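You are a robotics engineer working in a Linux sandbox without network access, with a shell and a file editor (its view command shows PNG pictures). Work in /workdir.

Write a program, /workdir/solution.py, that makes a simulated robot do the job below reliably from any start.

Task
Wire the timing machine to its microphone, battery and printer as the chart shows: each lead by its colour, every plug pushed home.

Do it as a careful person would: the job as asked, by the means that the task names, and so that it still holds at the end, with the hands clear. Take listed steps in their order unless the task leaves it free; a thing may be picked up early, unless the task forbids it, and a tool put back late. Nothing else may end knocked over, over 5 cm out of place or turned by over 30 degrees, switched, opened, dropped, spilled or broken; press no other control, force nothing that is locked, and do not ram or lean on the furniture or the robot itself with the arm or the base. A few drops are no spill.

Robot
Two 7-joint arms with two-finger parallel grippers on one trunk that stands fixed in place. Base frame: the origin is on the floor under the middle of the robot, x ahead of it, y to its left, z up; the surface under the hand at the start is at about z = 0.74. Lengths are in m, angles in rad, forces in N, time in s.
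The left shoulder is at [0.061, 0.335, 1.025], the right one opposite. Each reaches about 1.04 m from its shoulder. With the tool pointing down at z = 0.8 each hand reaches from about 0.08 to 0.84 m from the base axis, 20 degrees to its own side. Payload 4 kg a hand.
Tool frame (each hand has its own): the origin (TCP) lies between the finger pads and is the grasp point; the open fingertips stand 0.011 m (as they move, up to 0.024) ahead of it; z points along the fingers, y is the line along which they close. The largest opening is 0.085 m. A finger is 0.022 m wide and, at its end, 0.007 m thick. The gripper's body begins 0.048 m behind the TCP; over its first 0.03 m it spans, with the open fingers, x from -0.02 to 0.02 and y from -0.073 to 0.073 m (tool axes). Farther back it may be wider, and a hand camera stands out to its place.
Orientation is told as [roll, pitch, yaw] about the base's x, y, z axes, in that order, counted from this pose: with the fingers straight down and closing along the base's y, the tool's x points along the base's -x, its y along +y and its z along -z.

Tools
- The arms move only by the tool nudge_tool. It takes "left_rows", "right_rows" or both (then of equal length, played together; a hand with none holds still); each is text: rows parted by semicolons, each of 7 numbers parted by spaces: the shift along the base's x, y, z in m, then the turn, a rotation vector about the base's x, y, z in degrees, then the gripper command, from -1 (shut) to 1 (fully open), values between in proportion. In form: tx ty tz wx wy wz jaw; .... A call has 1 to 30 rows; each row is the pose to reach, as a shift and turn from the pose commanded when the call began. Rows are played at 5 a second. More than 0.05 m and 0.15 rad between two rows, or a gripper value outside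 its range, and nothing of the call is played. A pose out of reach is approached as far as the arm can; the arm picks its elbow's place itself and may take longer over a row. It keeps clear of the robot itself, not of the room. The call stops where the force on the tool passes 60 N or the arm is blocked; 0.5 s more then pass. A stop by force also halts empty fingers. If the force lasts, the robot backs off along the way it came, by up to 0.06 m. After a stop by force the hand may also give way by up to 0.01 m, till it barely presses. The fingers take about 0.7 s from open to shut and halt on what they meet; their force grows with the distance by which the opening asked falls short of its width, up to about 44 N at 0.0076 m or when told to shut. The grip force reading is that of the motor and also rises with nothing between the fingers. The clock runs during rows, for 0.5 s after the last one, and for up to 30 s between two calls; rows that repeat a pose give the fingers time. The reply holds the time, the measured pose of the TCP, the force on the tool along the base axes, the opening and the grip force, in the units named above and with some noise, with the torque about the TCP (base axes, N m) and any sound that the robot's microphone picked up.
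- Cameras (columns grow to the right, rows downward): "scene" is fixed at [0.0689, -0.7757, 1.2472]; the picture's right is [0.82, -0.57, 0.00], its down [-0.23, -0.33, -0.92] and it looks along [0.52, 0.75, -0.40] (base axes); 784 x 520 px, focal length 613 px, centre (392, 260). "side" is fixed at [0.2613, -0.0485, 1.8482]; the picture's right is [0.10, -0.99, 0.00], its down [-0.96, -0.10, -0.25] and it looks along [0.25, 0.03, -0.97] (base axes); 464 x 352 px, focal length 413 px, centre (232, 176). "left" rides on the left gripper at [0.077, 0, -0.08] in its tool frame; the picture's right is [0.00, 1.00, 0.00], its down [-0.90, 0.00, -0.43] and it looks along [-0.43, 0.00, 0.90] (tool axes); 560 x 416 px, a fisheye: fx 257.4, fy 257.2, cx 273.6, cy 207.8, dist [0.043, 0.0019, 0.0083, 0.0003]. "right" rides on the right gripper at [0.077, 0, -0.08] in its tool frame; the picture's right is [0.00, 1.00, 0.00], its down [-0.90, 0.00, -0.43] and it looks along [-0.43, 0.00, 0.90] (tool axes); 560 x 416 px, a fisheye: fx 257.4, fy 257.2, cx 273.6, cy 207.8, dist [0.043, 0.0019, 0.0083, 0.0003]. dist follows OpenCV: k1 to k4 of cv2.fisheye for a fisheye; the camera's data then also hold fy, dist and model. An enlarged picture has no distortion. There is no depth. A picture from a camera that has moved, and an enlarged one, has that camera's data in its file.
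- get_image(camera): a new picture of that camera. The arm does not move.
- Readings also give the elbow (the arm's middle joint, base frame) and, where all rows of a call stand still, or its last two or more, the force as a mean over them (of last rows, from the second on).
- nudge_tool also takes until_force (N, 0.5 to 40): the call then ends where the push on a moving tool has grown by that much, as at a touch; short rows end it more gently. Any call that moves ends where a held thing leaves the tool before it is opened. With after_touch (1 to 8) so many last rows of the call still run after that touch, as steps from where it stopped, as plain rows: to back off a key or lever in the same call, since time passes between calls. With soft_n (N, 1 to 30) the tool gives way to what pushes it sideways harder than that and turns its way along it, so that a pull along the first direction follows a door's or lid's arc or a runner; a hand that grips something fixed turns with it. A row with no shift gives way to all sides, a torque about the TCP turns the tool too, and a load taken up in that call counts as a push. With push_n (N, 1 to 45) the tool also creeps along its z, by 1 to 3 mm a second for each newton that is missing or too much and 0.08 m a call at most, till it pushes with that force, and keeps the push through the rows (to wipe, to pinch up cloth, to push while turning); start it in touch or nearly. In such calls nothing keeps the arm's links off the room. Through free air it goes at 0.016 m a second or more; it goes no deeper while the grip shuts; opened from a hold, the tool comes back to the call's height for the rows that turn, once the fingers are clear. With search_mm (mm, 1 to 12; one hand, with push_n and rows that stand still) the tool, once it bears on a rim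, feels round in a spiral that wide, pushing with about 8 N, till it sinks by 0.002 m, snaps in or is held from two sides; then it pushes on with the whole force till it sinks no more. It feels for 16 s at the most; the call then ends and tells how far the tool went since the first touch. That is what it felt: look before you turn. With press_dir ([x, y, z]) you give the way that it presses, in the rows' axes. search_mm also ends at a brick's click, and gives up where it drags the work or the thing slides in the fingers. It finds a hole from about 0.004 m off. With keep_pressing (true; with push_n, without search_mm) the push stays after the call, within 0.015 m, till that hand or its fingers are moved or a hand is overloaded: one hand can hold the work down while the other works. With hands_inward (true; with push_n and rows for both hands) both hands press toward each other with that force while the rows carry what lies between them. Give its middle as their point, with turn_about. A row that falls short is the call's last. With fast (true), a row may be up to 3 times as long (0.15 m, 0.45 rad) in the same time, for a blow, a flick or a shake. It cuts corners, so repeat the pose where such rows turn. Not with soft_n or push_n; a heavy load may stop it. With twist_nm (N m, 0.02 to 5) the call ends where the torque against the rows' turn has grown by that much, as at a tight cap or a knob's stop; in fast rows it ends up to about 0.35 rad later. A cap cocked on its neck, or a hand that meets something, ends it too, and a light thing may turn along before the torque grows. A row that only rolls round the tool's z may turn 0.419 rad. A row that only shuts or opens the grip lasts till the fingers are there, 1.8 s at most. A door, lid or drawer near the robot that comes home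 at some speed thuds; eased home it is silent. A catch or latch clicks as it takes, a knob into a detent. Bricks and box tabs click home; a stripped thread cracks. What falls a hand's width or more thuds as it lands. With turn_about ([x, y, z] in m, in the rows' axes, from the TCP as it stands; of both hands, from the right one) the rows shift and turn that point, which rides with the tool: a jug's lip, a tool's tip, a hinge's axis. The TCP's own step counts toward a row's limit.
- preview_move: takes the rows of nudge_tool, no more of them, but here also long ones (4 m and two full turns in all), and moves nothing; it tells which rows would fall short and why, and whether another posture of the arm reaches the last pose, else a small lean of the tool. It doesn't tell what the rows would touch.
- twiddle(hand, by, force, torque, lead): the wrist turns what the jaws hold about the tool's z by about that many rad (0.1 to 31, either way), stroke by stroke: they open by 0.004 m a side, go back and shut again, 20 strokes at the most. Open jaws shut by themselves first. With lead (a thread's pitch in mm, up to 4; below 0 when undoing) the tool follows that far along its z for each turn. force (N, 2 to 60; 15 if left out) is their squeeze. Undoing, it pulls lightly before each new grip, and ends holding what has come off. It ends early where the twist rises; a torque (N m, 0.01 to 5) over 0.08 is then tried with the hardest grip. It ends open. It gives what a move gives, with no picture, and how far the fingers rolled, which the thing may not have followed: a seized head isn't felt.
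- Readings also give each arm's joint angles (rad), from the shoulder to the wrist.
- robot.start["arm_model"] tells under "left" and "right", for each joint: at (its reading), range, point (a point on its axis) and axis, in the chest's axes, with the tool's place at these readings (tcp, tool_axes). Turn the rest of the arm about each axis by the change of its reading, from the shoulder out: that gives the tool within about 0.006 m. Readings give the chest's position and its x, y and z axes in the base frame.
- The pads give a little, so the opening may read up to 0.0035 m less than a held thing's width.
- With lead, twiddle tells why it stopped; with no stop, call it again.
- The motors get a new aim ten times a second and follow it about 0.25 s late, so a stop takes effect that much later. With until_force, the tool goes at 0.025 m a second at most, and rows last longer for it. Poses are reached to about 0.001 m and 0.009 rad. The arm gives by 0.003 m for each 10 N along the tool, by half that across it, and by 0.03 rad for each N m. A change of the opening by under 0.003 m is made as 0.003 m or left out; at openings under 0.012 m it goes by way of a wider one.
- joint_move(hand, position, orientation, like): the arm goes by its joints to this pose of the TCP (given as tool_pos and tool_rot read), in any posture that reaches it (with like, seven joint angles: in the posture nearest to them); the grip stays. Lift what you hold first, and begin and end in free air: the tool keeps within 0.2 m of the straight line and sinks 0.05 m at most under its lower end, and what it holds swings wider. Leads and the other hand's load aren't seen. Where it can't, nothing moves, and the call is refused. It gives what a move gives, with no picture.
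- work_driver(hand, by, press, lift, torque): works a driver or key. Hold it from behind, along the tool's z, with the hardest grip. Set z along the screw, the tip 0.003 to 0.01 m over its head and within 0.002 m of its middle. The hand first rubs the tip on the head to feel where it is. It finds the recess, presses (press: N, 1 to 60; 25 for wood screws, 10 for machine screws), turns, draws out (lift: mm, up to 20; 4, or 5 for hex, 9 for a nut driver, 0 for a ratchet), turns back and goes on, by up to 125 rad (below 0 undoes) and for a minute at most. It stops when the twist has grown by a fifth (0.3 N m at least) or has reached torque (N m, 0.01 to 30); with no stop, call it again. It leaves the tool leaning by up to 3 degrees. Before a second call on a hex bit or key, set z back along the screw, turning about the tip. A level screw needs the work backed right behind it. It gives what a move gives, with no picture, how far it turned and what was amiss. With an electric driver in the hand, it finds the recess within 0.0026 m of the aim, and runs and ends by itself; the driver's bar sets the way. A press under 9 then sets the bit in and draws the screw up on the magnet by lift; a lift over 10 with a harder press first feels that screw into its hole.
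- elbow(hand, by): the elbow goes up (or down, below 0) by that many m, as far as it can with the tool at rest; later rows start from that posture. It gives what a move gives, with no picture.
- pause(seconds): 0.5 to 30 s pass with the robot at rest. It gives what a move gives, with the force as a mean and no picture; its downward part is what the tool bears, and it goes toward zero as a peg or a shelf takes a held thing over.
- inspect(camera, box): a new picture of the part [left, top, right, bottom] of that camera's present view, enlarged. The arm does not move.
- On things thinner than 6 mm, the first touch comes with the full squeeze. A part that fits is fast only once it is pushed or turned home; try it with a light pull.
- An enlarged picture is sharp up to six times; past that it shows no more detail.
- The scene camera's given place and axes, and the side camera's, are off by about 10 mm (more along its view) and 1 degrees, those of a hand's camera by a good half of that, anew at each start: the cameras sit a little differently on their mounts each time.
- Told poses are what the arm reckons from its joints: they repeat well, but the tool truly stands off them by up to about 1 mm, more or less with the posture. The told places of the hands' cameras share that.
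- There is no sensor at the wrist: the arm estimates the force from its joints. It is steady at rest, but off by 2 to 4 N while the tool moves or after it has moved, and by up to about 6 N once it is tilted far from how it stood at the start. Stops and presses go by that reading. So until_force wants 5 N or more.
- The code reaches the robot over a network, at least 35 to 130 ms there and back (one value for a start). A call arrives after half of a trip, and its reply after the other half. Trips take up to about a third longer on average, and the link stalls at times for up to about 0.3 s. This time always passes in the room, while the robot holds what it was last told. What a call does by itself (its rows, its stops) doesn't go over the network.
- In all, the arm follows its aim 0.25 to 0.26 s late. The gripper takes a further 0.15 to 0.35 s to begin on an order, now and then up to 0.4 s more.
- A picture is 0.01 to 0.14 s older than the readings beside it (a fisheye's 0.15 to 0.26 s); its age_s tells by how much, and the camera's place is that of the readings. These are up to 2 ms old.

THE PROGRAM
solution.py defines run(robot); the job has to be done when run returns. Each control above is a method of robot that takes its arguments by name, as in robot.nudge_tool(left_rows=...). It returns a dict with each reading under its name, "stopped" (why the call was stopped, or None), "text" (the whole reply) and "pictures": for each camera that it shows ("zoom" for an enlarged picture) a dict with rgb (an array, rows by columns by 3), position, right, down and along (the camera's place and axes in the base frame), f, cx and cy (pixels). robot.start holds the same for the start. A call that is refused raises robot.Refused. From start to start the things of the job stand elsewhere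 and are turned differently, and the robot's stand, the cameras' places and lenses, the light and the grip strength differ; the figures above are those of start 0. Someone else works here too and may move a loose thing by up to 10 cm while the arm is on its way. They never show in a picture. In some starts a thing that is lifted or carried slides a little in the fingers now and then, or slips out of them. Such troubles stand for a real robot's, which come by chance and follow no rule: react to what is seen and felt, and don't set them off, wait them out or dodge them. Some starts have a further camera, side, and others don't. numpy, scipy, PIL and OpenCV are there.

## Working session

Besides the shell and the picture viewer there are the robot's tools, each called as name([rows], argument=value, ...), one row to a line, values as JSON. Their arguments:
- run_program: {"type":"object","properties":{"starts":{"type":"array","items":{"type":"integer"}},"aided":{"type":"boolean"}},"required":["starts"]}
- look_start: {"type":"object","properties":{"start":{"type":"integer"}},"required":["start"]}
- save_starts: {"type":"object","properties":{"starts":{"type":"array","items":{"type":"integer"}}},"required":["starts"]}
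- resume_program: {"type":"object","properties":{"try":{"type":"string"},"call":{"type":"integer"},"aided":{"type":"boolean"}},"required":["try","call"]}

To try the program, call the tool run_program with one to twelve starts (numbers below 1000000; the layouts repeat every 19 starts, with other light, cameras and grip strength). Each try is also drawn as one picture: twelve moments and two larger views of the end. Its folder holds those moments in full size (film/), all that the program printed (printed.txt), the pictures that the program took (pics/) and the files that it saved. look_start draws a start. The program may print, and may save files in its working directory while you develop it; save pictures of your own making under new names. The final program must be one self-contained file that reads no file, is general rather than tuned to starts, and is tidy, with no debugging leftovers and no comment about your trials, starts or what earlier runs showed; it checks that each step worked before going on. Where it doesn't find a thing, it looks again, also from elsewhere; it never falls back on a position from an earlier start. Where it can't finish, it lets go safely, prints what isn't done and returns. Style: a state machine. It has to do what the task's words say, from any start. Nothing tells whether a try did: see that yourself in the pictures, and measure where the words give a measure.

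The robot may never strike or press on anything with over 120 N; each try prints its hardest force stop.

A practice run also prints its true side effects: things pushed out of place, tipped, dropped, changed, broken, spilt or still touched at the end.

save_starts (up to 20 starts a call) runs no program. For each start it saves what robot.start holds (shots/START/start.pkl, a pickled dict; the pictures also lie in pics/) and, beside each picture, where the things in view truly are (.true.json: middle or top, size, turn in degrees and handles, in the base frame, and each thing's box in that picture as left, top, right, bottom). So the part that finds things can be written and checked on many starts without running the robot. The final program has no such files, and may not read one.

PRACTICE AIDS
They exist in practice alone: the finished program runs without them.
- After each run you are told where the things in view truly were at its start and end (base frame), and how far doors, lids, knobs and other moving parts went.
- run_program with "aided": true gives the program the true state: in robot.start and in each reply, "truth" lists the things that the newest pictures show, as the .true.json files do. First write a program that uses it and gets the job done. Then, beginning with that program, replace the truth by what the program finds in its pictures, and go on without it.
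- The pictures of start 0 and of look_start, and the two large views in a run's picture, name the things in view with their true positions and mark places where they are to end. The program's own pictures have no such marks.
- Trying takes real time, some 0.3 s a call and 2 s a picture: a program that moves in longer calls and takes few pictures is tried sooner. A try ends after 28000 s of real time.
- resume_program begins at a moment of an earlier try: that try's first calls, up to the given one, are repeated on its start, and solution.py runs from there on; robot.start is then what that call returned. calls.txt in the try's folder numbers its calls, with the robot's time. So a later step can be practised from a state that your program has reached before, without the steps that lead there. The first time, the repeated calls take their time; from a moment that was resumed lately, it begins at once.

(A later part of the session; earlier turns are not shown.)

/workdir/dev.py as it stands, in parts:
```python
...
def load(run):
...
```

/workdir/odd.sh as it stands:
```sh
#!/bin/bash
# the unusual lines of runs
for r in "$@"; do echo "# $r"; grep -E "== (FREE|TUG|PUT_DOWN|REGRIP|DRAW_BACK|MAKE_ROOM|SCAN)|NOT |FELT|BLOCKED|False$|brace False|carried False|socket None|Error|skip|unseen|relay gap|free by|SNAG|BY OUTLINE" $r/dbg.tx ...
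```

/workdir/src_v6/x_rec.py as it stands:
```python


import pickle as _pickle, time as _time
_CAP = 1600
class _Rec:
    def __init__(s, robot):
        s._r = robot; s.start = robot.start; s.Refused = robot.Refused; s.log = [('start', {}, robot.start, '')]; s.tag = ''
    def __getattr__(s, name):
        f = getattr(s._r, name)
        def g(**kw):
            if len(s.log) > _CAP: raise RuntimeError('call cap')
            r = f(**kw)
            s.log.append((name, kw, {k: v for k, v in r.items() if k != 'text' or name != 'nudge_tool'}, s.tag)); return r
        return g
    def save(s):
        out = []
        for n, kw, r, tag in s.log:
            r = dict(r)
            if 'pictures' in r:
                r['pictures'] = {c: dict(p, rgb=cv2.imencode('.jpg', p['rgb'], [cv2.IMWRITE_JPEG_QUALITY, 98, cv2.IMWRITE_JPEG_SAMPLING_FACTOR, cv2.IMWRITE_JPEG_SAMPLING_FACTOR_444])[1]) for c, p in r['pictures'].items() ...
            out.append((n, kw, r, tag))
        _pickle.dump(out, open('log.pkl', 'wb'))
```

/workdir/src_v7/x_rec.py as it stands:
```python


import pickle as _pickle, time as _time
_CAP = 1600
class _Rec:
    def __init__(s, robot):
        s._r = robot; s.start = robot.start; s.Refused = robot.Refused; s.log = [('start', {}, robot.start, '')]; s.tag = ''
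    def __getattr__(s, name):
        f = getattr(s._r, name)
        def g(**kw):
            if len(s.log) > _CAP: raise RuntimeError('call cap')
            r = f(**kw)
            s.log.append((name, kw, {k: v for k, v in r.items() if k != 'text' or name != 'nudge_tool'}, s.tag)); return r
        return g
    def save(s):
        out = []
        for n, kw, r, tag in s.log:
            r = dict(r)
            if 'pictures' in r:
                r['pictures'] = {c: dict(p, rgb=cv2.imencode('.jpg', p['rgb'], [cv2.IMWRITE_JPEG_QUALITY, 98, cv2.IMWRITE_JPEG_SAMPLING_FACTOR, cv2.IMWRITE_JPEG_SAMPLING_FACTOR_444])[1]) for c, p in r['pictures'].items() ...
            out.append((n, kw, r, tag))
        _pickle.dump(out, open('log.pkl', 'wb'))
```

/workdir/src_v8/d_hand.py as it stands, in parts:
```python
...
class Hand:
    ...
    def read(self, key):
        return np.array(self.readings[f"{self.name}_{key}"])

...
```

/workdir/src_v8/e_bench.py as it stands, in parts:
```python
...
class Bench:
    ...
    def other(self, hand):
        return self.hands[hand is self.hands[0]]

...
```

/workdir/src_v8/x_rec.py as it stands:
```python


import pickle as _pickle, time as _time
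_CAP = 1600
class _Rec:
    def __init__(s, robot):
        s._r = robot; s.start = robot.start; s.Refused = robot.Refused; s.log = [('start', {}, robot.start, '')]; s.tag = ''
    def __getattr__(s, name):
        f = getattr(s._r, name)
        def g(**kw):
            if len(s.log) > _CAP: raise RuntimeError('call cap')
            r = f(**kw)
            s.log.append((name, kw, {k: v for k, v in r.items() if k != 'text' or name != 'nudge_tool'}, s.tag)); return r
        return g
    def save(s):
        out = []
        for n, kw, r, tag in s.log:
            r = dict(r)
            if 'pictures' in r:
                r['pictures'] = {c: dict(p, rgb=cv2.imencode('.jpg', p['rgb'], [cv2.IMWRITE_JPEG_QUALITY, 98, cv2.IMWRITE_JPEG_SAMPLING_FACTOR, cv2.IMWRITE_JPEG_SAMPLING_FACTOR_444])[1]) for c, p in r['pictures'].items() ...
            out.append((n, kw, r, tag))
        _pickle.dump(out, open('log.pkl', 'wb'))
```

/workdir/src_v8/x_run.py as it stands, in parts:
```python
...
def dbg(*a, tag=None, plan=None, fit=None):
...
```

View /workdir/v/a.png

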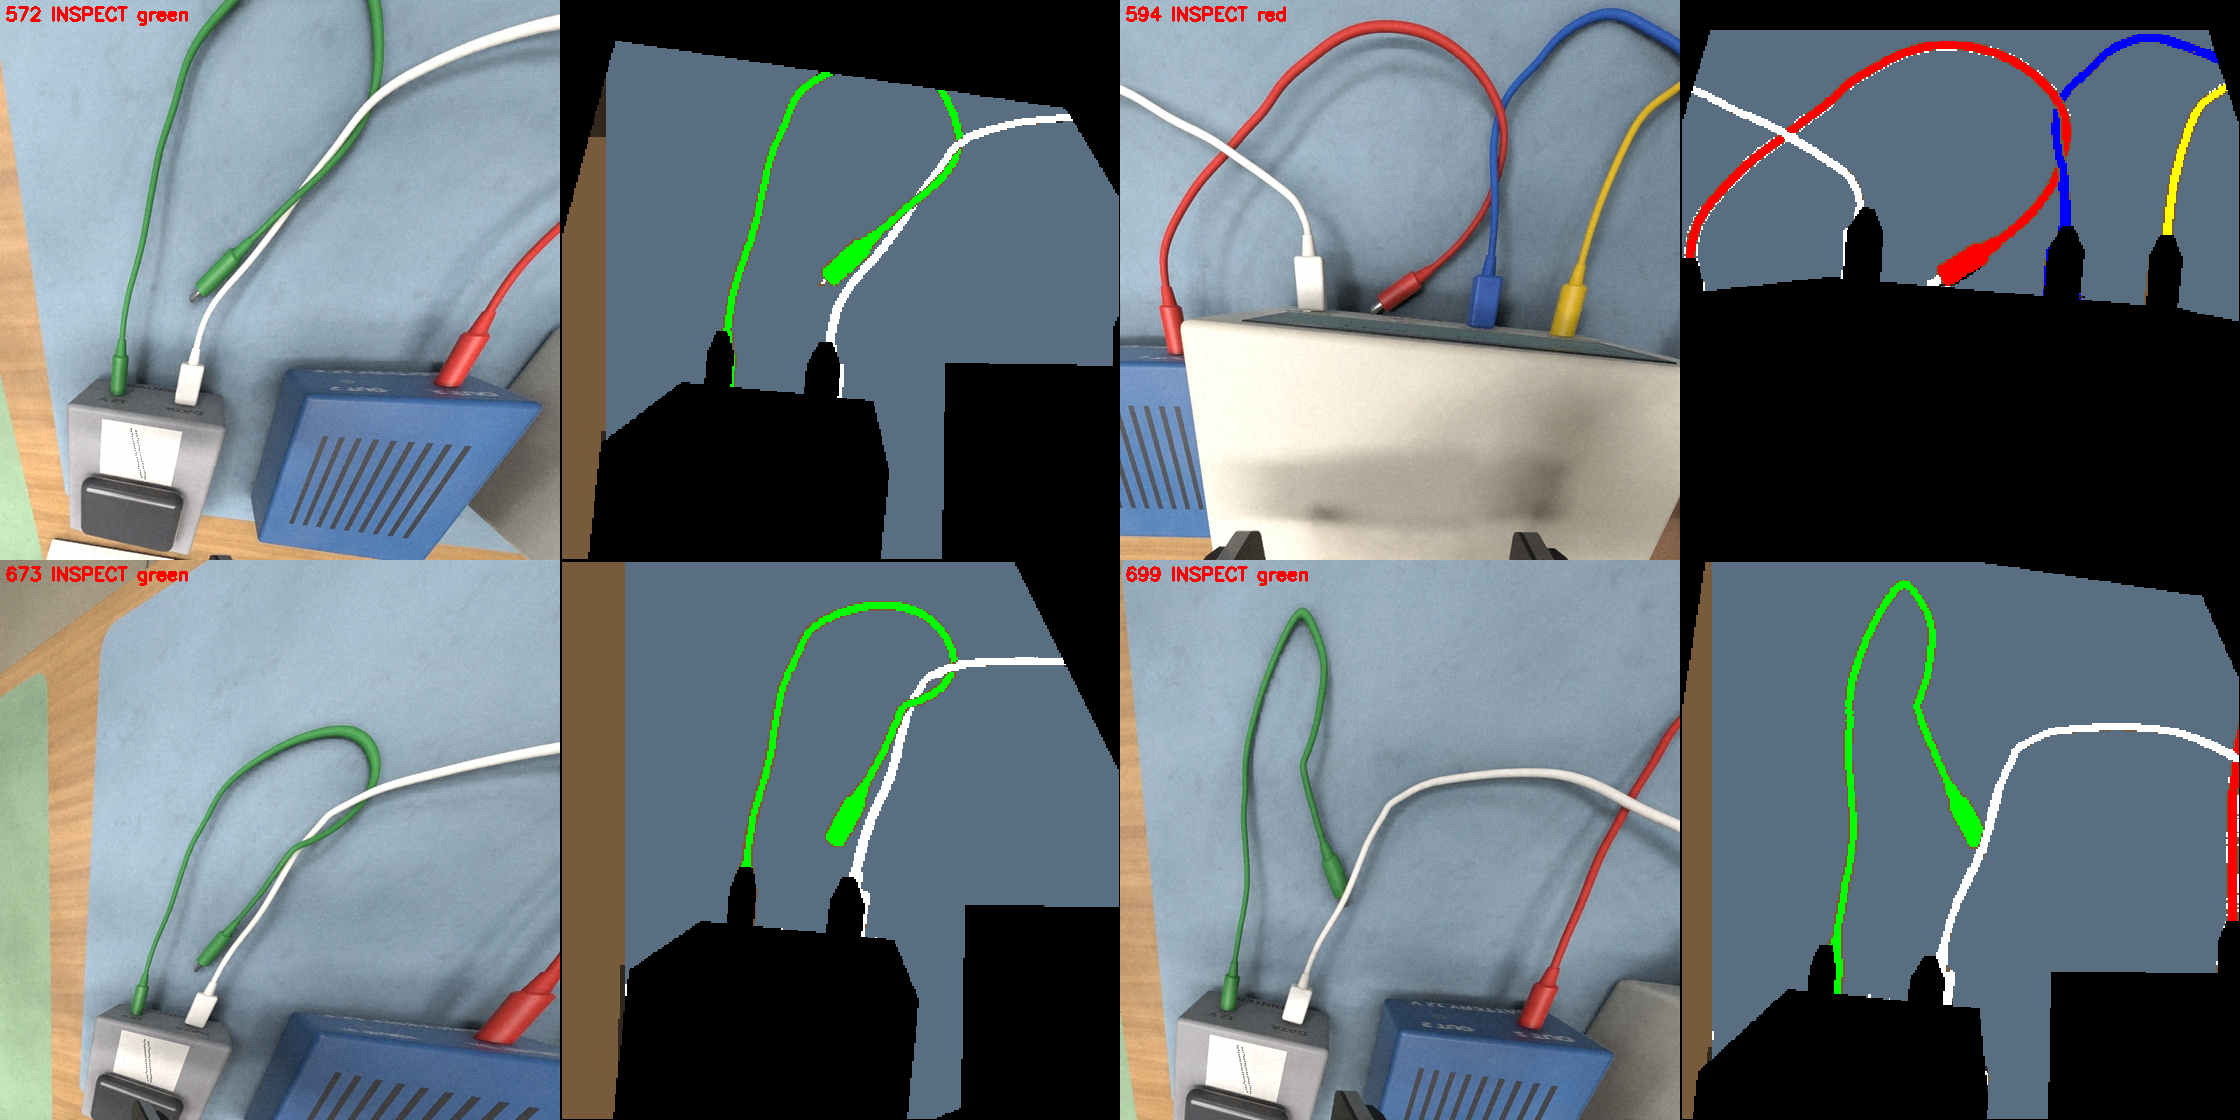

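run_program(starts=[88,89,90,91,92,93,94,95,96,97,98,99])

```text
start 88: the program ran to its end; ended at 1103 s after 674 calls; force stops 0; side effects: none; picture: runs/031_start88/film.png
truly, at the start (base frame, m): yellow lead middle [0.372, 0.36, 0.743]; yellow plug middle [0.488, 0.367, 0.746], turned -108.0 degrees; yellow plug middle [0.462, 0.287, 0.746], turned -108.0 degrees; blue lead middle [0.361, 0.176, 0.743]; blue plug middle [0.475, 0.18, 0.746], turned -110.0 degrees; blue plug middle [0.447, 0.101, 0.746], turned -110.0 degrees; red lead middle [0.407, 0.079, 0.744]; red plug middle [0.515, 0.075, 0.746], turned -112.0 degrees; red plug middle [0.484, -0.003, 0.746], turned -112.0 degrees; white lead middle [0.302, 0.005, 0.742]; white plug middle [0.414, 0.003, 0.745], turned -113.0 degrees; white plug middle [0.381, -0.074, 0.745], turned -113.0 degrees; green lead middle [0.333, -0.243, 0.743]; green plug middle [0.445, -0.231, 0.746], turned -106.0 degrees; green plug middle [0.422, -0.311, 0.746], turned -106.0 degrees; battery pack middle [0.625, -0.096, 0.775], turned -89.0 degrees
truly, at the end (base frame, m): yellow lead middle [0.486, 0.25, 0.763]; yellow plug middle [0.606, 0.314, 0.78], turned -90.0 degrees; yellow plug middle [0.569, 0.174, 0.78], turned -87.0 degrees; blue lead middle [0.48, 0.199, 0.761]; blue plug middle [0.597, 0.262, 0.78], turned -89.0 degrees; blue plug middle [0.563, 0.124, 0.78], turned -87.0 degrees; red lead middle [0.461, 0.007, 0.76]; red plug middle [0.564, 0.073, 0.78], turned -87.0 degrees; red plug middle [0.55, -0.072, 0.78], turned -89.0 degrees; white lead middle [0.469, -0.088, 0.765]; white plug middle [0.566, 0.024, 0.78], turned -87.0 degrees; white plug middle [0.544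, -0.2, 0.78], turned -92.0 degrees; green lead middle [0.447, -0.184, 0.76]; green plug middle [0.551, -0.124, 0.78], turned -88.0 degrees; green plug middle [0.543, -0.251, 0.78], turned -92.0 degrees; microphone stand middle [0.666, 0.288, 0.797], turned -90.0 degrees
All ten plugs are home.

start 89: the program ran to its end; ended at 1129 s after 684 calls; force stops 0; side effects: none; picture: runs/031_start89/film.png
truly, at the start (base frame, m): yellow lead middle [0.396, 0.37, 0.743]; yellow plug middle [0.511, 0.355, 0.746], turned -119.0 degrees; yellow plug middle [0.471, 0.281, 0.746], turned -119.0 degrees; blue lead middle [0.439, 0.26, 0.743]; blue plug middle [0.553, 0.262, 0.746], turned -111.0 degrees; blue plug middle [0.523, 0.183, 0.746], turned -111.0 degrees; red lead middle [0.472, 0.051, 0.743]; red plug middle [0.575, 0.096, 0.746], turned -88.0 degrees; red plug middle [0.578, 0.013, 0.746], turned -88.0 degrees; white lead middle [0.474, -0.109, 0.743]; white plug middle [0.558, -0.036, 0.745], turned -71.0 degrees; white plug middle [0.585, -0.115, 0.745], turned -71.0 degrees; green lead middle [0.472, -0.228, 0.743]; green plug middle [0.564, -0.163, 0.746], turned -77.0 degrees; green plug middle [0.583, -0.245, 0.746], turned -77.0 degrees; battery pack middle [0.71, -0.054, 0.775], turned -100.0 degrees
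truly, at the end (base frame, m): yellow lead middle [0.519, 0.277, 0.764]; yellow plug middle [0.621, 0.358, 0.78], turned -90.0 degrees; yellow plug middle [0.619, 0.208, 0.78], turned -80.0 degrees; blue lead middle [0.517, 0.224, 0.76]; blue plug middle [0.612, 0.306, 0.78], turned -90.0 degrees; blue plug middle [0.62, 0.158, 0.78], turned -80.0 degrees; red lead middle [0.534, 0.042, 0.76]; red plug middle [0.627, 0.108, 0.78], turned -79.0 degrees; red plug middle [0.641, -0.015, 0.78], turned -100.0 degrees; white lead middle [0.546, -0.058, 0.764]; white plug middle [0.636, 0.059, 0.78], turned -78.0 degrees; white plug middle [0.633, -0.167, 0.78], turned -92.0 degrees; green lead middle [0.535, -0.137, 0.761]; green plug middle [0.632, -0.067, 0.78], turned -100.0 degrees; green plug middle [0.632, -0.219, 0.78], turned -92.0 degrees; microphone stand middle [0.681, 0.332, 0.797], turned -90.0 degrees
All ten plugs are home.

start 90: the program ran to its end; ended at 1114 s after 663 calls; force stops 0; side effects: none; picture: runs/031_start90/film.png
truly, at the start (base frame, m): yellow lead middle [0.448, 0.383, 0.743]; yellow plug middle [0.56, 0.351, 0.746], turned -127.0 degrees; yellow plug middle [0.509, 0.284, 0.746], turned -127.0 degrees; blue lead middle [0.437, 0.158, 0.743]; blue plug middle [0.544, 0.198, 0.746], turned -91.0 degrees; blue plug middle [0.542, 0.114, 0.746], turned -91.0 degrees; red lead middle [0.403, 0.118, 0.744]; red plug middle [0.509, 0.151, 0.746], turned -94.0 degrees; red plug middle [0.504, 0.066, 0.746], turned -97.0 degrees; white lead middle [0.447, -0.122, 0.743]; white plug middle [0.549, -0.076, 0.745], turned -88.0 degrees; white plug middle [0.552, -0.16, 0.745], turned -88.0 degrees; green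 lead middle [0.319, -0.154, 0.737]; green plug middle [0.43, -0.137, 0.746], turned -103.0 degrees; green plug middle [0.41, -0.218, 0.746], turned -104.0 degrees; timing machine middle [0.682, 0.098, 0.811], turned -86.0 degrees
truly, at the end (base frame, m): yellow lead middle [0.531, 0.248, 0.762]; yellow plug middle [0.643, 0.327, 0.78], turned -85.0 degrees; yellow plug middle [0.62, 0.169, 0.78], turned -86.0 degrees; blue lead middle [0.528, 0.198, 0.761]; blue plug middle [0.638, 0.274, 0.78], turned -85.0 degrees; blue plug middle [0.615, 0.119, 0.78], turned -87.0 degrees; red lead middle [0.522, -0.007, 0.761]; red plug middle [0.616, 0.068, 0.78], turned -85.0 degrees; red plug middle [0.625, -0.076, 0.78], turned -92.0 degrees; white lead middle [0.541, -0.1, 0.761]; white plug middle [0.62, 0.018, 0.78], turned -84.0 degrees; white plug middle [0.634, -0.215, 0.78], turned -96.0 degrees; green lead middle [0.527, -0.195, 0.76]; green plug middle [0.623, -0.129, 0.78], turned -91.0 degrees; green plug middle [0.628, -0.266, 0.78], turned -96.0 degrees; microphone stand middle [0.705, 0.306, 0.797], turned -85.0 degrees
All ten plugs are home.

start 91: the program ran to its end; ended at 1125 s after 684 calls; force stops 0; side effects: none; picture: runs/031_start91/film.png
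truly, at the start (base frame, m): yellow lead middle [0.368, 0.367, 0.743]; yellow plug middle [0.466, 0.429, 0.746], turned -79.0 degrees; yellow plug middle [0.482, 0.346, 0.746], turned -79.0 degrees; blue lead middle [0.378, 0.131, 0.743]; blue plug middle [0.493, 0.142, 0.746], turned -105.0 degrees; blue plug middle [0.468, 0.062, 0.746], turned -106.0 degrees; red lead middle [0.285, 0.16, 0.743]; red plug middle [0.398, 0.198, 0.746], turned -92.0 degrees; red plug middle [0.379, 0.115, 0.746], turned -88.0 degrees; white lead middle [0.239, 0.082, 0.742]; white plug middle [0.337, 0.068, 0.745], turned -125.0 degrees; white plug middle [0.322, -0.005, 0.745], turned -120.0 degrees; green lead middle [0.313, -0.259, 0.743]; green plug middle [0.382, -0.17, 0.746], turned -61.0 degrees; green plug middle [0.424, -0.244, 0.746], turned -60.0 degrees; battery pack middle [0.597, -0.049, 0.775], turned -85.0 degrees
truly, at the end (base frame, m): yellow lead middle [0.451, 0.292, 0.761]; yellow plug middle [0.551, 0.367, 0.78], turned -95.0 degrees; yellow plug middle [0.551, 0.216, 0.78], turned -85.0 degrees; blue lead middle [0.448, 0.221, 0.76]; blue plug middle [0.538, 0.316, 0.78], turned -94.0 degrees; blue plug middle [0.547, 0.165, 0.78], turned -84.0 degrees; red lead middle [0.451, 0.068, 0.766]; red plug middle [0.549, 0.116, 0.78], turned -86.0 degrees; red plug middle [0.521, -0.03, 0.78], turned -85.0 degrees; white lead middle [0.446, -0.034, 0.764]; white plug middle [0.553, 0.065, 0.78], turned -84.0 degrees; white plug middle [0.514, -0.159, 0.78], turned -107.0 degrees; green lead middle [0.414, -0.131, 0.76]; green plug middle [0.526, -0.082, 0.78], turned -84.0 degrees; green plug middle [0.499, -0.209, 0.78], turned -107.0 degrees; microphone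 stand middle [0.609, 0.335, 0.797], turned -95.0 degrees
All ten plugs are home.

start 92: the program ran to its end; ended at 1355 s after 788 calls; force stops 0; side effects: none; picture: runs/031_start92/film.png
truly, at the start (base frame, m): yellow lead middle [0.491, 0.249, 0.743]; yellow plug middle [0.556, 0.345, 0.746], turned -55.0 degrees; yellow plug middle [0.604, 0.276, 0.746], turned -55.0 degrees; blue lead middle [0.472, 0.174, 0.744]; blue plug middle [0.58, 0.209, 0.747], turned -94.0 degrees; blue plug middle [0.575, 0.125, 0.746], turned -93.0 degrees; red lead middle [0.488, 0.015, 0.743]; red plug middle [0.597, 0.042, 0.746], turned -98.0 degrees; red plug middle [0.585, -0.041, 0.746], turned -98.0 degrees; white lead middle [0.487, -0.024, 0.744]; white plug middle [0.594, 0.008, 0.745], turned -96.0 degrees; white plug middle [0.586, -0.076, 0.745], turned -96.0 degrees; green lead middle [0.426, -0.184, 0.743]; green plug middle [0.527, -0.135, 0.746], turned -86.0 degrees; green plug middle [0.533, -0.219, 0.746], turned -86.0 degrees; timing machine middle [0.709, 0.086, 0.811], turned -93.0 degrees
truly, at the end (base frame, m): yellow lead middle [0.558, 0.231, 0.764]; yellow plug middle [0.665, 0.303, 0.78], turned -77.0 degrees; yellow plug middle [0.658, 0.164, 0.78], turned -94.0 degrees; blue lead middle [0.557, 0.184, 0.761]; blue plug middle [0.669, 0.251, 0.78], turned -77.0 degrees; blue plug middle [0.646, 0.115, 0.78], turned -94.0 degrees; red lead middle [0.553, -0.007, 0.761]; red plug middle [0.642, 0.065, 0.78], turned -93.0 degrees; red plug middle [0.661, -0.072, 0.78], turned -90.0 degrees; white lead middle [0.585, -0.104, 0.768]; white plug middle [0.638, 0.015, 0.78], turned -93.0 degrees; white plug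 middle [0.7, -0.219, 0.78], turned -108.0 degrees; green lead middle [0.574, -0.193, 0.76]; green plug middle [0.661, -0.125, 0.78], turned -90.0 degrees; green plug middle [0.684, -0.268, 0.78], turned -108.0 degrees
All ten plugs are home.

start 93: the program ran to its end; ended at 1119 s after 694 calls; force stops 0; side effects: none; picture: runs/031_start93/film.png
truly, at the start (base frame, m): yellow lead middle [0.37, 0.229, 0.743]; yellow plug middle [0.432, 0.323, 0.746], turned -51.0 degrees; yellow plug middle [0.485, 0.258, 0.746], turned -51.0 degrees; blue lead middle [0.311, 0.142, 0.743]; blue plug middle [0.414, 0.19, 0.746], turned -80.0 degrees; blue plug middle [0.418, 0.117, 0.746], turned -83.0 degrees; red lead middle [0.345, 0.044, 0.743]; red plug middle [0.455, 0.064, 0.746], turned -100.0 degrees; red plug middle [0.438, -0.018, 0.746], turned -100.0 degrees; white lead middle [0.283, -0.145, 0.742]; white plug middle [0.368, -0.072, 0.745], turned -72.0 degrees; white plug middle [0.394, -0.152, 0.745], turned -72.0 degrees; green lead middle [0.334, -0.252, 0.743]; green plug middle [0.438, -0.208, 0.746], turned -89.0 degrees; green plug middle [0.439, -0.292, 0.746], turned -89.0 degrees; timing machine middle [0.566, 0.094, 0.811], turned -93.0 degrees
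truly, at the end (base frame, m): yellow lead middle [0.447, 0.277, 0.773]; yellow plug middle [0.565, 0.314, 0.78], turned -100.0 degrees; yellow plug middle [0.512, 0.172, 0.78], turned -93.0 degrees; blue lead middle [0.427, 0.211, 0.761]; blue plug middle [0.548, 0.264, 0.78], turned -99.0 degrees; blue plug middle [0.501, 0.123, 0.78], turned -93.0 degrees; red lead middle [0.394, 0.002, 0.761]; red plug middle [0.497, 0.073, 0.78], turned -93.0 degrees; red plug middle [0.485, -0.074, 0.78], turned -85.0 degrees; white lead middle [0.437, -0.101, 0.771]; white plug middle [0.494, 0.023, 0.78], turned -92.0 degrees; white plug middle [0.548, -0.211, 0.78], turned -94.0 degrees; green lead middle [0.421, -0.21, 0.761]; green plug middle [0.489, -0.126, 0.78], turned -85.0 degrees; green plug middle [0.545, -0.263, 0.78], turned -94.0 degrees; microphone stand middle [0.62, 0.278, 0.797], turned -100.0 degrees
All ten plugs are home.

start 94: the program ran to its end; ended at 1190 s after 688 calls; force stops 0; side effects: none; picture: runs/031_start94/film.png
truly, at the start (base frame, m): yellow lead middle [0.338, 0.336, 0.743]; yellow plug middle [0.446, 0.38, 0.746], turned -89.0 degrees; yellow plug middle [0.447, 0.296, 0.746], turned -89.0 degrees; blue lead middle [0.36, 0.161, 0.743]; blue plug middle [0.459, 0.218, 0.746], turned -81.0 degrees; blue plug middle [0.471, 0.135, 0.746], turned -81.0 degrees; red lead middle [0.378, 0.062, 0.743]; red plug middle [0.484, 0.1, 0.746], turned -92.0 degrees; red plug middle [0.481, 0.016, 0.746], turned -92.0 degrees; white lead middle [0.394, -0.052, 0.743]; white plug middle [0.505, -0.033, 0.745], turned -103.0 degrees; white plug middle [0.487, -0.115, 0.745], turned -103.0 degrees; green lead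 middle [0.309, -0.117, 0.742]; green plug middle [0.418, -0.142, 0.746], turned -125.0 degrees; green plug middle [0.37, -0.21, 0.746], turned -125.0 degrees; battery pack middle [0.619, -0.048, 0.775], turned -86.0 degrees
truly, at the end (base frame, m): yellow lead middle [0.517, 0.305, 0.764]; yellow plug middle [0.637, 0.367, 0.78], turned -94.0 degrees; yellow plug middle [0.593, 0.213, 0.78], turned -85.0 degrees; blue lead middle [0.509, 0.247, 0.761]; blue plug middle [0.624, 0.315, 0.78], turned -93.0 degrees; blue plug middle [0.588, 0.163, 0.78], turned -87.0 degrees; red lead middle [0.47, 0.049, 0.759]; red plug middle [0.591, 0.112, 0.78], turned -85.0 degrees; red plug middle [0.543, -0.027, 0.78], turned -86.0 degrees; white lead middle [0.488, -0.05, 0.77]; white plug middle [0.595, 0.063, 0.78], turned -85.0 degrees; white plug middle [0.55, -0.172, 0.78], turned -88.0 degrees; green lead middle [0.452, -0.157, 0.76]; green plug middle [0.547, -0.079, 0.78], turned -85.0 degrees; green plug middle [0.553, -0.224, 0.78], turned -87.0 degrees; black seal ring middle [0.61, -0.651, 0.758], turned -90.0 degrees
All ten plugs are home.

start 95: the program ran to its end; ended at 1188 s after 714 calls; force stops 0; side effects: none; picture: runs/031_start95/film.png
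truly, at the start (base frame, m): yellow lead middle [0.413, 0.278, 0.743]; yellow plug middle [0.522, 0.316, 0.746], turned -92.0 degrees; yellow plug middle [0.519, 0.232, 0.746], turned -92.0 degrees; blue lead middle [0.414, 0.135, 0.743]; blue plug middle [0.526, 0.153, 0.746], turned -103.0 degrees; blue plug middle [0.508, 0.071, 0.746], turned -103.0 degrees; red lead middle [0.422, -0.05, 0.743]; red plug middle [0.511, 0.018, 0.746], turned -74.0 degrees; red plug middle [0.533, -0.063, 0.746], turned -74.0 degrees; white lead middle [0.43, -0.166, 0.743]; white plug middle [0.536, -0.129, 0.745], turned -93.0 degrees; white plug middle [0.532, -0.213, 0.745], turned -93.0 degrees; green lead middle [0.357, -0.309, 0.742]; green plug middle [0.452, -0.248, 0.746], turned -80.0 degrees; green plug middle [0.467, -0.331, 0.746], turned -80.0 degrees; strip printer middle [0.718, -0.305, 0.787], turned -101.0 degrees
truly, at the end (base frame, m): yellow lead middle [0.524, 0.188, 0.764]; yellow plug middle [0.626, 0.263, 0.78], turned -93.0 degrees; yellow plug middle [0.627, 0.114, 0.78], turned -87.0 degrees; blue lead middle [0.518, 0.137, 0.761]; blue plug middle [0.614, 0.212, 0.78], turned -92.0 degrees; blue plug middle [0.62, 0.064, 0.78], turned -88.0 degrees; red lead middle [0.535, -0.068, 0.761]; red plug middle [0.621, 0.013, 0.78], turned -87.0 degrees; red plug middle [0.645, -0.13, 0.78], turned -86.0 degrees; white lead middle [0.549, -0.151, 0.763]; white plug middle [0.623, -0.037, 0.78], turned -87.0 degrees; white plug middle [0.649, -0.265, 0.78], turned -101.0 degrees; green lead middle [0.545, -0.245, 0.761]; green plug middle [0.65, -0.182, 0.78], turned -86.0 degrees; green plug middle [0.64, -0.317, 0.78], turned -100.0 degrees;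 strip printer middle [0.718, -0.305, 0.787], turned -101.0 degrees
All ten plugs are home.

start 96: the program ran to its end; ended at 1109 s after 692 calls; force stops 0; side effects: none; picture: runs/031_start96/film.png
truly, at the start (base frame, m): yellow lead middle [0.324, 0.349, 0.743]; yellow plug middle [0.439, 0.363, 0.746], turned -104.0 degrees; yellow plug middle [0.419, 0.282, 0.746], turned -104.0 degrees; blue lead middle [0.407, 0.191, 0.743]; blue plug middle [0.506, 0.247, 0.746], turned -82.0 degrees; blue plug middle [0.517, 0.164, 0.746], turned -82.0 degrees; red lead middle [0.397, 0.038, 0.743]; red plug middle [0.494, 0.095, 0.746], turned -81.0 degrees; red plug middle [0.507, 0.012, 0.746], turned -81.0 degrees; white lead middle [0.337, -0.112, 0.744]; white plug middle [0.411, -0.028, 0.745], turned -63.0 degrees; white plug middle [0.448, -0.103, 0.745], turned -65.0 degrees; green lead middle [0.395, -0.181, 0.743]; green plug middle [0.506, -0.176, 0.746], turned -110.0 degrees; green plug middle [0.479, -0.256, 0.746], turned -109.0 degrees; strip printer middle [0.637, -0.191, 0.787], turned -90.0 degrees
truly, at the end (base frame, m): yellow lead middle [0.461, 0.289, 0.765]; yellow plug middle [0.557, 0.366, 0.78], turned -92.0 degrees; yellow plug middle [0.568, 0.221, 0.78], turned -84.0 degrees; blue lead middle [0.456, 0.237, 0.76]; blue plug middle [0.547, 0.314, 0.78], turned -91.0 degrees; blue plug middle [0.564, 0.171, 0.78], turned -86.0 degrees; red lead middle [0.472, 0.05, 0.761]; red plug middle [0.567, 0.121, 0.78], turned -84.0 degrees; red plug middle [0.576, -0.013, 0.78], turned -92.0 degrees; white lead middle [0.482, -0.048, 0.764]; white plug middle [0.572, 0.071, 0.78], turned -83.0 degrees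; white plug middle [0.562, -0.166, 0.78], turned -91.0 degrees; green lead middle [0.471, -0.138, 0.761]; green plug middle [0.574, -0.065, 0.78], turned -91.0 degrees; green plug middle [0.563, -0.218, 0.78], turned -90.0 degrees; microphone stand middle [0.617, 0.338, 0.797], turned -92.0 degrees
All ten plugs are home.

start 97: the program ran to its end; ended at 1176 s after 709 calls; force stops 0; side effects: none; picture: runs/031_start97/film.png
truly, at the start (base frame, m): yellow lead middle [0.265, 0.433, 0.743]; yellow plug middle [0.378, 0.461, 0.746], turned -98.0 degrees; yellow plug middle [0.367, 0.377, 0.746], turned -98.0 degrees; blue lead middle [0.27, 0.236, 0.743]; blue plug middle [0.375, 0.279, 0.746], turned -90.0 degrees; blue plug middle [0.376, 0.195, 0.746], turned -90.0 degrees; red lead middle [0.293, 0.126, 0.744]; red plug middle [0.402, 0.152, 0.746], turned -98.0 degrees; red plug middle [0.39, 0.069, 0.746], turned -98.0 degrees; white lead middle [0.273, 0.075, 0.743]; white plug middle [0.38, 0.11, 0.745], turned -94.0 degrees; white plug middle [0.374, 0.027, 0.745], turned -94.0 degrees; green lead middle [0.26, -0.133, 0.743]; green plug middle [0.364, -0.091, 0.746], turned -90.0 degrees; green plug middle [0.364, -0.175, 0.746], turned -90.0 degrees; battery pack middle [0.55, -0.004, 0.775], turned -95.0 degrees
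truly, at the end (base frame, m): yellow lead middle [0.382, 0.335, 0.764]; yellow plug middle [0.489, 0.401, 0.78], turned -94.0 degrees; yellow plug middle [0.481, 0.263, 0.78], turned -89.0 degrees; blue lead middle [0.374, 0.285, 0.76]; blue plug middle [0.477, 0.349, 0.78], turned -94.0 degrees; blue plug middle [0.473, 0.213, 0.78], turned -91.0 degrees; red lead middle [0.376, 0.097, 0.761]; red plug middle [0.472, 0.163, 0.78], turned -89.0 degrees; red plug middle [0.479, 0.029, 0.78], turned -96.0 degrees; white lead middle [0.38, 0.006, 0.761]; white plug middle [0.472, 0.113, 0.78], turned -89.0 degrees; white plug middle [0.457, -0.122, 0.78], turned -104.0 degrees; green lead middle [0.363, -0.08, 0.76]; green plug middle [0.474, -0.023, 0.78], turned -95.0 degrees; green plug middle [0.445, -0.172, 0.78], turned -104.0 degrees; microphone stand middle [0.547, 0.37, 0.797], turned -94.0 degrees
All ten plugs are home.

start 98: the program ran to its end; ended at 1111 s after 666 calls; force stops 0; side effects: none; picture: runs/031_start98/film.png
truly, at the start (base frame, m): yellow lead middle [0.353, 0.326, 0.743]; yellow plug middle [0.469, 0.333, 0.747], turned -108.0 degrees; yellow plug middle [0.443, 0.253, 0.746], turned -108.0 degrees; blue lead middle [0.446, 0.342, 0.743]; blue plug middle [0.558, 0.361, 0.746], turned -102.0 degrees; blue plug middle [0.54, 0.279, 0.746], turned -102.0 degrees; red lead middle [0.446, 0.085, 0.744]; red plug middle [0.536, 0.151, 0.746], turned -78.0 degrees; red plug middle [0.557, 0.07, 0.746], turned -76.0 degrees; white lead middle [0.435, 0.061, 0.743]; white plug middle [0.537, 0.115, 0.745], turned -81.0 degrees; white plug middle [0.539, 0.031, 0.745], turned -84.0 degrees; green lead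 middle [0.444, -0.131, 0.743]; green plug middle [0.548, -0.088, 0.746], turned -89.0 degrees; green plug middle [0.549, -0.172, 0.746], turned -89.0 degrees; microphone stand middle [0.674, 0.395, 0.797], turned -87.0 degrees
truly, at the end (base frame, m): yellow lead middle [0.52, 0.345, 0.765]; yellow plug middle [0.612, 0.417, 0.78], turned -87.0 degrees; yellow plug middle [0.634, 0.276, 0.78], turned -91.0 degrees; blue lead middle [0.515, 0.29, 0.76]; blue plug middle [0.607, 0.365, 0.78], turned -86.0 degrees; blue plug middle [0.624, 0.226, 0.78], turned -92.0 degrees; red lead middle [0.517, 0.105, 0.761]; red plug middle [0.621, 0.176, 0.78], turned -90.0 degrees; red plug middle [0.609, 0.028, 0.78], turned -89.0 degrees; white lead middle [0.522, 0.018, 0.764]; white plug middle [0.62, 0.126, 0.78], turned -90.0 degrees; white plug middle [0.596, -0.105, 0.78], turned -97.0 degrees; green lead middle [0.501, -0.083, 0.76]; green plug middle [0.61, -0.024, 0.78], turned -89.0 degrees; green plug middle [0.591, -0.157, 0.78], turned -96.0 degrees; microphone stand middle [0.674, 0.395, 0.797], turned -87.0 degrees
All ten plugs are home.

start 99: the program ran to its end; ended at 1054 s after 639 calls; force stops 0; side effects: none; picture: runs/031_start99/film.png
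truly, at the start (base frame, m): yellow lead middle [0.382, 0.347, 0.743]; yellow plug middle [0.488, 0.396, 0.746], turned -86.0 degrees; yellow plug middle [0.493, 0.312, 0.746], turned -86.0 degrees; blue lead middle [0.406, 0.212, 0.743]; blue plug middle [0.512, 0.253, 0.746], turned -90.0 degrees; blue plug middle [0.512, 0.169, 0.746], turned -90.0 degrees; red lead middle [0.337, 0.167, 0.744]; red plug middle [0.445, 0.198, 0.746], turned -95.0 degrees; red plug middle [0.437, 0.114, 0.746], turned -96.0 degrees; white lead middle [0.403, -0.101, 0.743]; white plug middle [0.476, -0.076, 0.745], turned -63.0 degrees; white plug middle [0.514, -0.151, 0.745], turned -63.0 degrees; green lead middle [0.309, -0.139, 0.742]; green plug middle [0.421, -0.134, 0.746], turned -110.0 degrees; green plug middle [0.393, -0.213, 0.746], turned -110.0 degrees; timing machine middle [0.611, 0.137, 0.811], turned -91.0 degrees
truly, at the end (base frame, m): yellow lead middle [0.453, 0.285, 0.764]; yellow plug middle [0.559, 0.356, 0.78], turned -87.0 degrees; yellow plug middle [0.554, 0.213, 0.78], turned -91.0 degrees; blue lead middle [0.448, 0.234, 0.761]; blue plug middle [0.553, 0.304, 0.78], turned -87.0 degrees; blue plug middle [0.544, 0.164, 0.78], turned -91.0 degrees; red lead middle [0.449, 0.046, 0.76]; red plug middle [0.542, 0.113, 0.78], turned -90.0 degrees; red plug middle [0.556, -0.014, 0.779], turned -91.0 degrees; white lead middle [0.472, -0.043, 0.765]; white plug middle [0.541, 0.064, 0.78], turned -91.0 degrees; white plug middle [0.559, -0.168, 0.78], turned -83.0 degrees; green lead middle [0.464, -0.148, 0.761]; green plug middle [0.556, -0.066, 0.78], turned -90.0 degrees; green plug middle [0.566, -0.219, 0.78], turned -83.0 degrees; microphone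 stand middle [0.621, 0.333, 0.797], turned -87.0 degrees
All ten plugs are home.
```

```bash
cd /workdir && cat > t59.py <<'E'
import pickle,glob,re,sys,numpy as np
G=[]
for run in sorted(sum((glob.glob(a) for a in sys.argv[1:]),[])):
    L=pickle.load(open(run+'/log.pkl','rb')); txt=open(run+'/dbg.txt').read()
    st=[(int(m[1]),m[2],m[3],m[4]) for m in re.finditer(r'^(\d+) == (\w+) (\w+) (\w+)',txt,re.M)]
    heard={}; other=[]
    for i,(n,kw,r,tag) in enumerate(L):
        h=r.get('heard')
        if h:
            s=[x for x in st if x[0]<i][-1]
            if 'snap' in str(h): heard.setdefault(s[2:],[]).append(s[1])
            else: other.append((i,s[1],s[2],str(h)[:60]))
    last={(m[1],m[2]):float(m[3]) for m in re.finditer(r'examine (\w+) (\d) \[\s*([-\d.]+)',txt)}
    G+=list(last.values())
    miss=[(k,v) for k,v in last.items() if k not in heard]
    if miss or other or len(last)!=10: print(run[5:],len(last),'no snap:',miss,other)
print(len(G),np.percentile(G,[0,1,5,50,95,100]).round(2))
E
python3 t59.py 'runs/03[01]_start*' 'runs/029_start*'; ./odd.sh runs/031_start* | sed 's/ None None None//g; s/free by [a-z]* \[[^;]*;//g; s/[0-9]* overhead \[[^;]*;//g; s/[0-9]* relay gap 0.00[234];//g; s/[0-9]* skip[^;]*;//g; s/[0-9]* == \(SCAN\|FREE\)[^;]*;//g' | tr '\n' ' ' | cut -c1-2500
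```

```text
029_start68 9 no snap: [] []
031_start98 10 no snap: [] [(582, 'INSPECT', 'yellow', 'thud')]
359 [-0.72 -0.52 -0.29  0.31  0.99  2.06]
# runs/031_start88 587  # runs/031_start89 517 584  # runs/031_start90 68 == MAKE_ROOM; # runs/031_start91 516 == TUG red 1 left;519 596 602 relay gap 0.006; # runs/031_start92 411 == REGRIP yellow 0 right;457 == REGRIP yellow 0 right;669 == TUG white 1 left;672 699 FELT left [ 0.5 -0.063 0.816] [ 0.5 -0.064 0.836] [ 0.2 -2.2 -3.1];700 carried False 0. [-160.383 145.565 40.118] [ 0.41 -1.79 -3.69]; # runs/031_start93 68 == MAKE_ROOM;603  # runs/031_start94 68 == MAKE_ROOM;223 brace False [-0.024 0.057 0.114] [ 0.272 0.813 -0.515] [0.164 0.488 0.857];585 BY OUTLINE;596  # runs/031_start95 446 == DRAW_BACK white 1 left;450 == DRAW_BACK white 1 left;538 BY OUTLINE;551 618 624 relay gap 0.011; # runs/031_start96 531 599  # runs/031_start97 248 254 relay gap 0.015;483 489 relay gap 0.013;502 508 relay gap 0.013; # runs/031_start98 570 576 relay gap 0.013; # runs/031_start99  
```

```bash
cd /workdir && python3 - <<'E'
import pickle
L=pickle.load(open('runs/031_start98/log.pkl','rb'))
for i in range(574,587):
    n,kw,r,tag=L[i]; h='left' if 'left_rows' in kw else 'right'
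    if 'left_tool_pos' in r: print(i,n,h,tag,r['time_s'],r[h+'_tool_pos'],r[h+'_finger_gap'],r[h+'_contact_force'],r.get('heard'),(r['stopped'] or '')[:70])
E
sed -n '/^5[6-9][0-9] /p' runs/031_start98/dbg.txt | grep -v "^[0-9]*   \|np.float\|locate" | cut -c1-150 | sed -n '/FREE/,$p' | head -14; grep "examine yellow 0" runs/031_start92/dbg.txt; grep -h "examine" runs/03[01]*/dbg.txt runs/029*/dbg.txt | awk '{gsub(/\[/,"",$0); if ($5+0>1.3) print}' | cut -c1-100
```

```text
574 nudge_tool left FREE yellow 959.1 [0.4383, 0.2581, 0.7705] 0.0221 [-1.5, 1.7, 1.0] None 
575 nudge_tool left FREE yellow 961.1 [0.4378, 0.2581, 0.764] 0.0221 [-2.4, 0.9, 0.3] None 
576 nudge_tool left FREE yellow 962.7 [0.4386, 0.2581, 0.7642] 0.0128 [-1.6, 1.4, 0.9] None 
577 nudge_tool left FREE yellow 964.1 [0.4359, 0.2614, 0.7723] 0.0128 [-0.6, 2.4, 0.9] None 
578 nudge_tool left FREE yellow 967.2 [0.4359, 0.2618, 0.8246] 0.0128 [-1.4, 2.2, -0.8] None 
579 nudge_tool left FREE yellow 969.8 [0.4323, 0.221, 0.8238] 0.0128 [-1.1, 1.7, -1.0] None 
580 nudge_tool left FREE yellow 973.2 [0.4318, 0.2212, 0.7658] 0.0128 [-0.8, 2.7, 0.7] None 
581 nudge_tool left FREE yellow 975.2 [0.4319, 0.2213, 0.7659] 0.024 [-0.9, 2.3, 0.8] None 
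582 nudge_tool left INSPECT yellow 982.4 [0.432, 0.2219, 0.9299] 0.0237 [-1.4, 1.9, -0.2] thud 
583 nudge_tool left INSPECT yellow 984.0 [0.4321, 0.2215, 0.9298] 0.0848 [-1.6, 2.0, 0.0] None 
584 nudge_tool left INSPECT yellow 986.8 [0.4403, 0.4795, 1.0689] 0.0848 [-1.8, 1.4, 0.6] None 
585 joint_move right INSPECT yellow 988.4 [0.4404, -0.48, 1.0696] 0.0 [-0.2, 1.0, 0.0] None 
586 nudge_tool right INSPECT yellow 992.6 [0.5431, 0.2023, 0.9302] 0.0851 [-1.1, -0.5, -0.6] None 
569 == FREE yellow 1 left
569 free [ 0.444  0.245  0.746 -1.172  0.   ] [ 0.445  0.217  0.746 -0.3    0.   ] 13
570 free by left [0.438 0.258 0.746] -1.1722 0.0000 0.0220 0.0000
575 descend [-0.513  0.402 -0.402] [-2.24  1.32  0.33]
576 relay gap 0.013
581 == CHOOSE yellow 1 left
581 [(3.5, 'yellow', 1)]
581 == INSPECT yellow 1 right
589 survey right [0.442 0.221] [('yellow', [0.464, 0.206, -0.942], 0.88, True, [])]
590 overhead [ 0.463  0.205  0.746 -0.985  0.   ] 1.0000 True
590 == CHOOSE yellow 1 right
590 [(6.5, 'yellow', 1)]
590 == INSPECT yellow 1 left
596 survey left [0.465 0.217] [('yellow', [0.465, 0.206, -0.942], 0.88, True, [])]
411 examine yellow 0 [-11.243  -0.529  -0.036] [ 0.005 -0.004] 1.0000
457 examine yellow 0 [-8.435 -0.321 -0.009] [0.007 0.005] 1.0000
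505 examine yellow 0 [ 0.387 -0.399  0.008] [-0.004  0.016] 1.0000
769 examine yellow 0 [ 0.387 -0.27   0.003] [-0.002  0.017] 1.0000
697 examine yellow 1  1.41  -0.987 -0.189] 0.004 0.006] 1.0000
131 examine yellow 1  1.327  0.179 -0.117] -0.005  0.004] 1.0000
633 examine blue 0  3.413 -0.613  0.16 ] -0.002  0.023] 0.8769
150 examine yellow 1  1.479 -0.002 -0.135] -0.004  0.004] 1.0000
676 examine green 0  1.488 -0.416  0.053] -0.006  0.02 ] 1.0000
637 examine green 1  2.059 -0.058 -0.005] -0.006  0.019] 1.0000
```

```bash
cd /workdir && ls && cat final.sh mk.sh && wc -l src/*.py && diff -r src src_v8 && echo same
```

```text
__pycache__
ba0.py
ba1.py
ba2.py
base0.py
cal0.pkl
dev.py
e1.py
e2.py
e3.py
e4.py
e40.py
e60.py
e61.py
e62.py
ed.py
exp1.py
exp2.py
exp3.py
final.sh
final_v7.py
fits.py
flt.sh
layouts.py
lg.py
mk.sh
mkres.py
mksnag.sh
odd.sh
pics
plans.py
probe.py
probe2.py
r1.py
runs
s1.py
s2.py
sheet.py
shots
show.py
six.py
snaps.py
solution.py
src
src_v1
src_v2
src_v3
src_v4
src_v5
src_v6
src_v7
src_v8
start0
t1.py
t10.py
t11.py
t12.py
t13.py
t14.py
t15.py
t16.py
t17.py
t18.py
t19.py
t2.py
t20.py
t21.py
t22.py
t23.py
t24.py
t25.py
t26.py
t27.py
t28.py
t29.py
t3.py
t30.py
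t31.py
t32.py
t33.py
t4.py
t40.py
t41.py
t42.py
t43.py
t44.py
t45.py
t46.py
t47.py
t48.py
t5.py
t50.py
t51.py
t52.py
t53.py
t54.py
t55.py
t56.py
t57.py
t58.py
t59.py
t6.py
t7.py
t8.py
t9.py
unused.py
v
viz.py
x1.py
#!/bin/bash
cd /workdir
{ cat src/[a-f]_*.py | grep -v '#DBG'; printf '\n\ndef run(robot):\n    Wiring(robot).run()\n'; } > ${1:-solution.py}
#!/bin/sh
cd /workdir; cat src/[a-f]_*.py src/x_rec.py src/x_run.py "$@" > solution.py; python -c "import solution"
    94 src/a_core.py
   256 src/b_front.py
   316 src/c_plug.py
   224 src/d_hand.py
   325 src/e_bench.py
   665 src/f_job.py
    22 src/x_collect.py
    22 src/x_rec.py
    25 src/x_run.py
  1949 total
same
```

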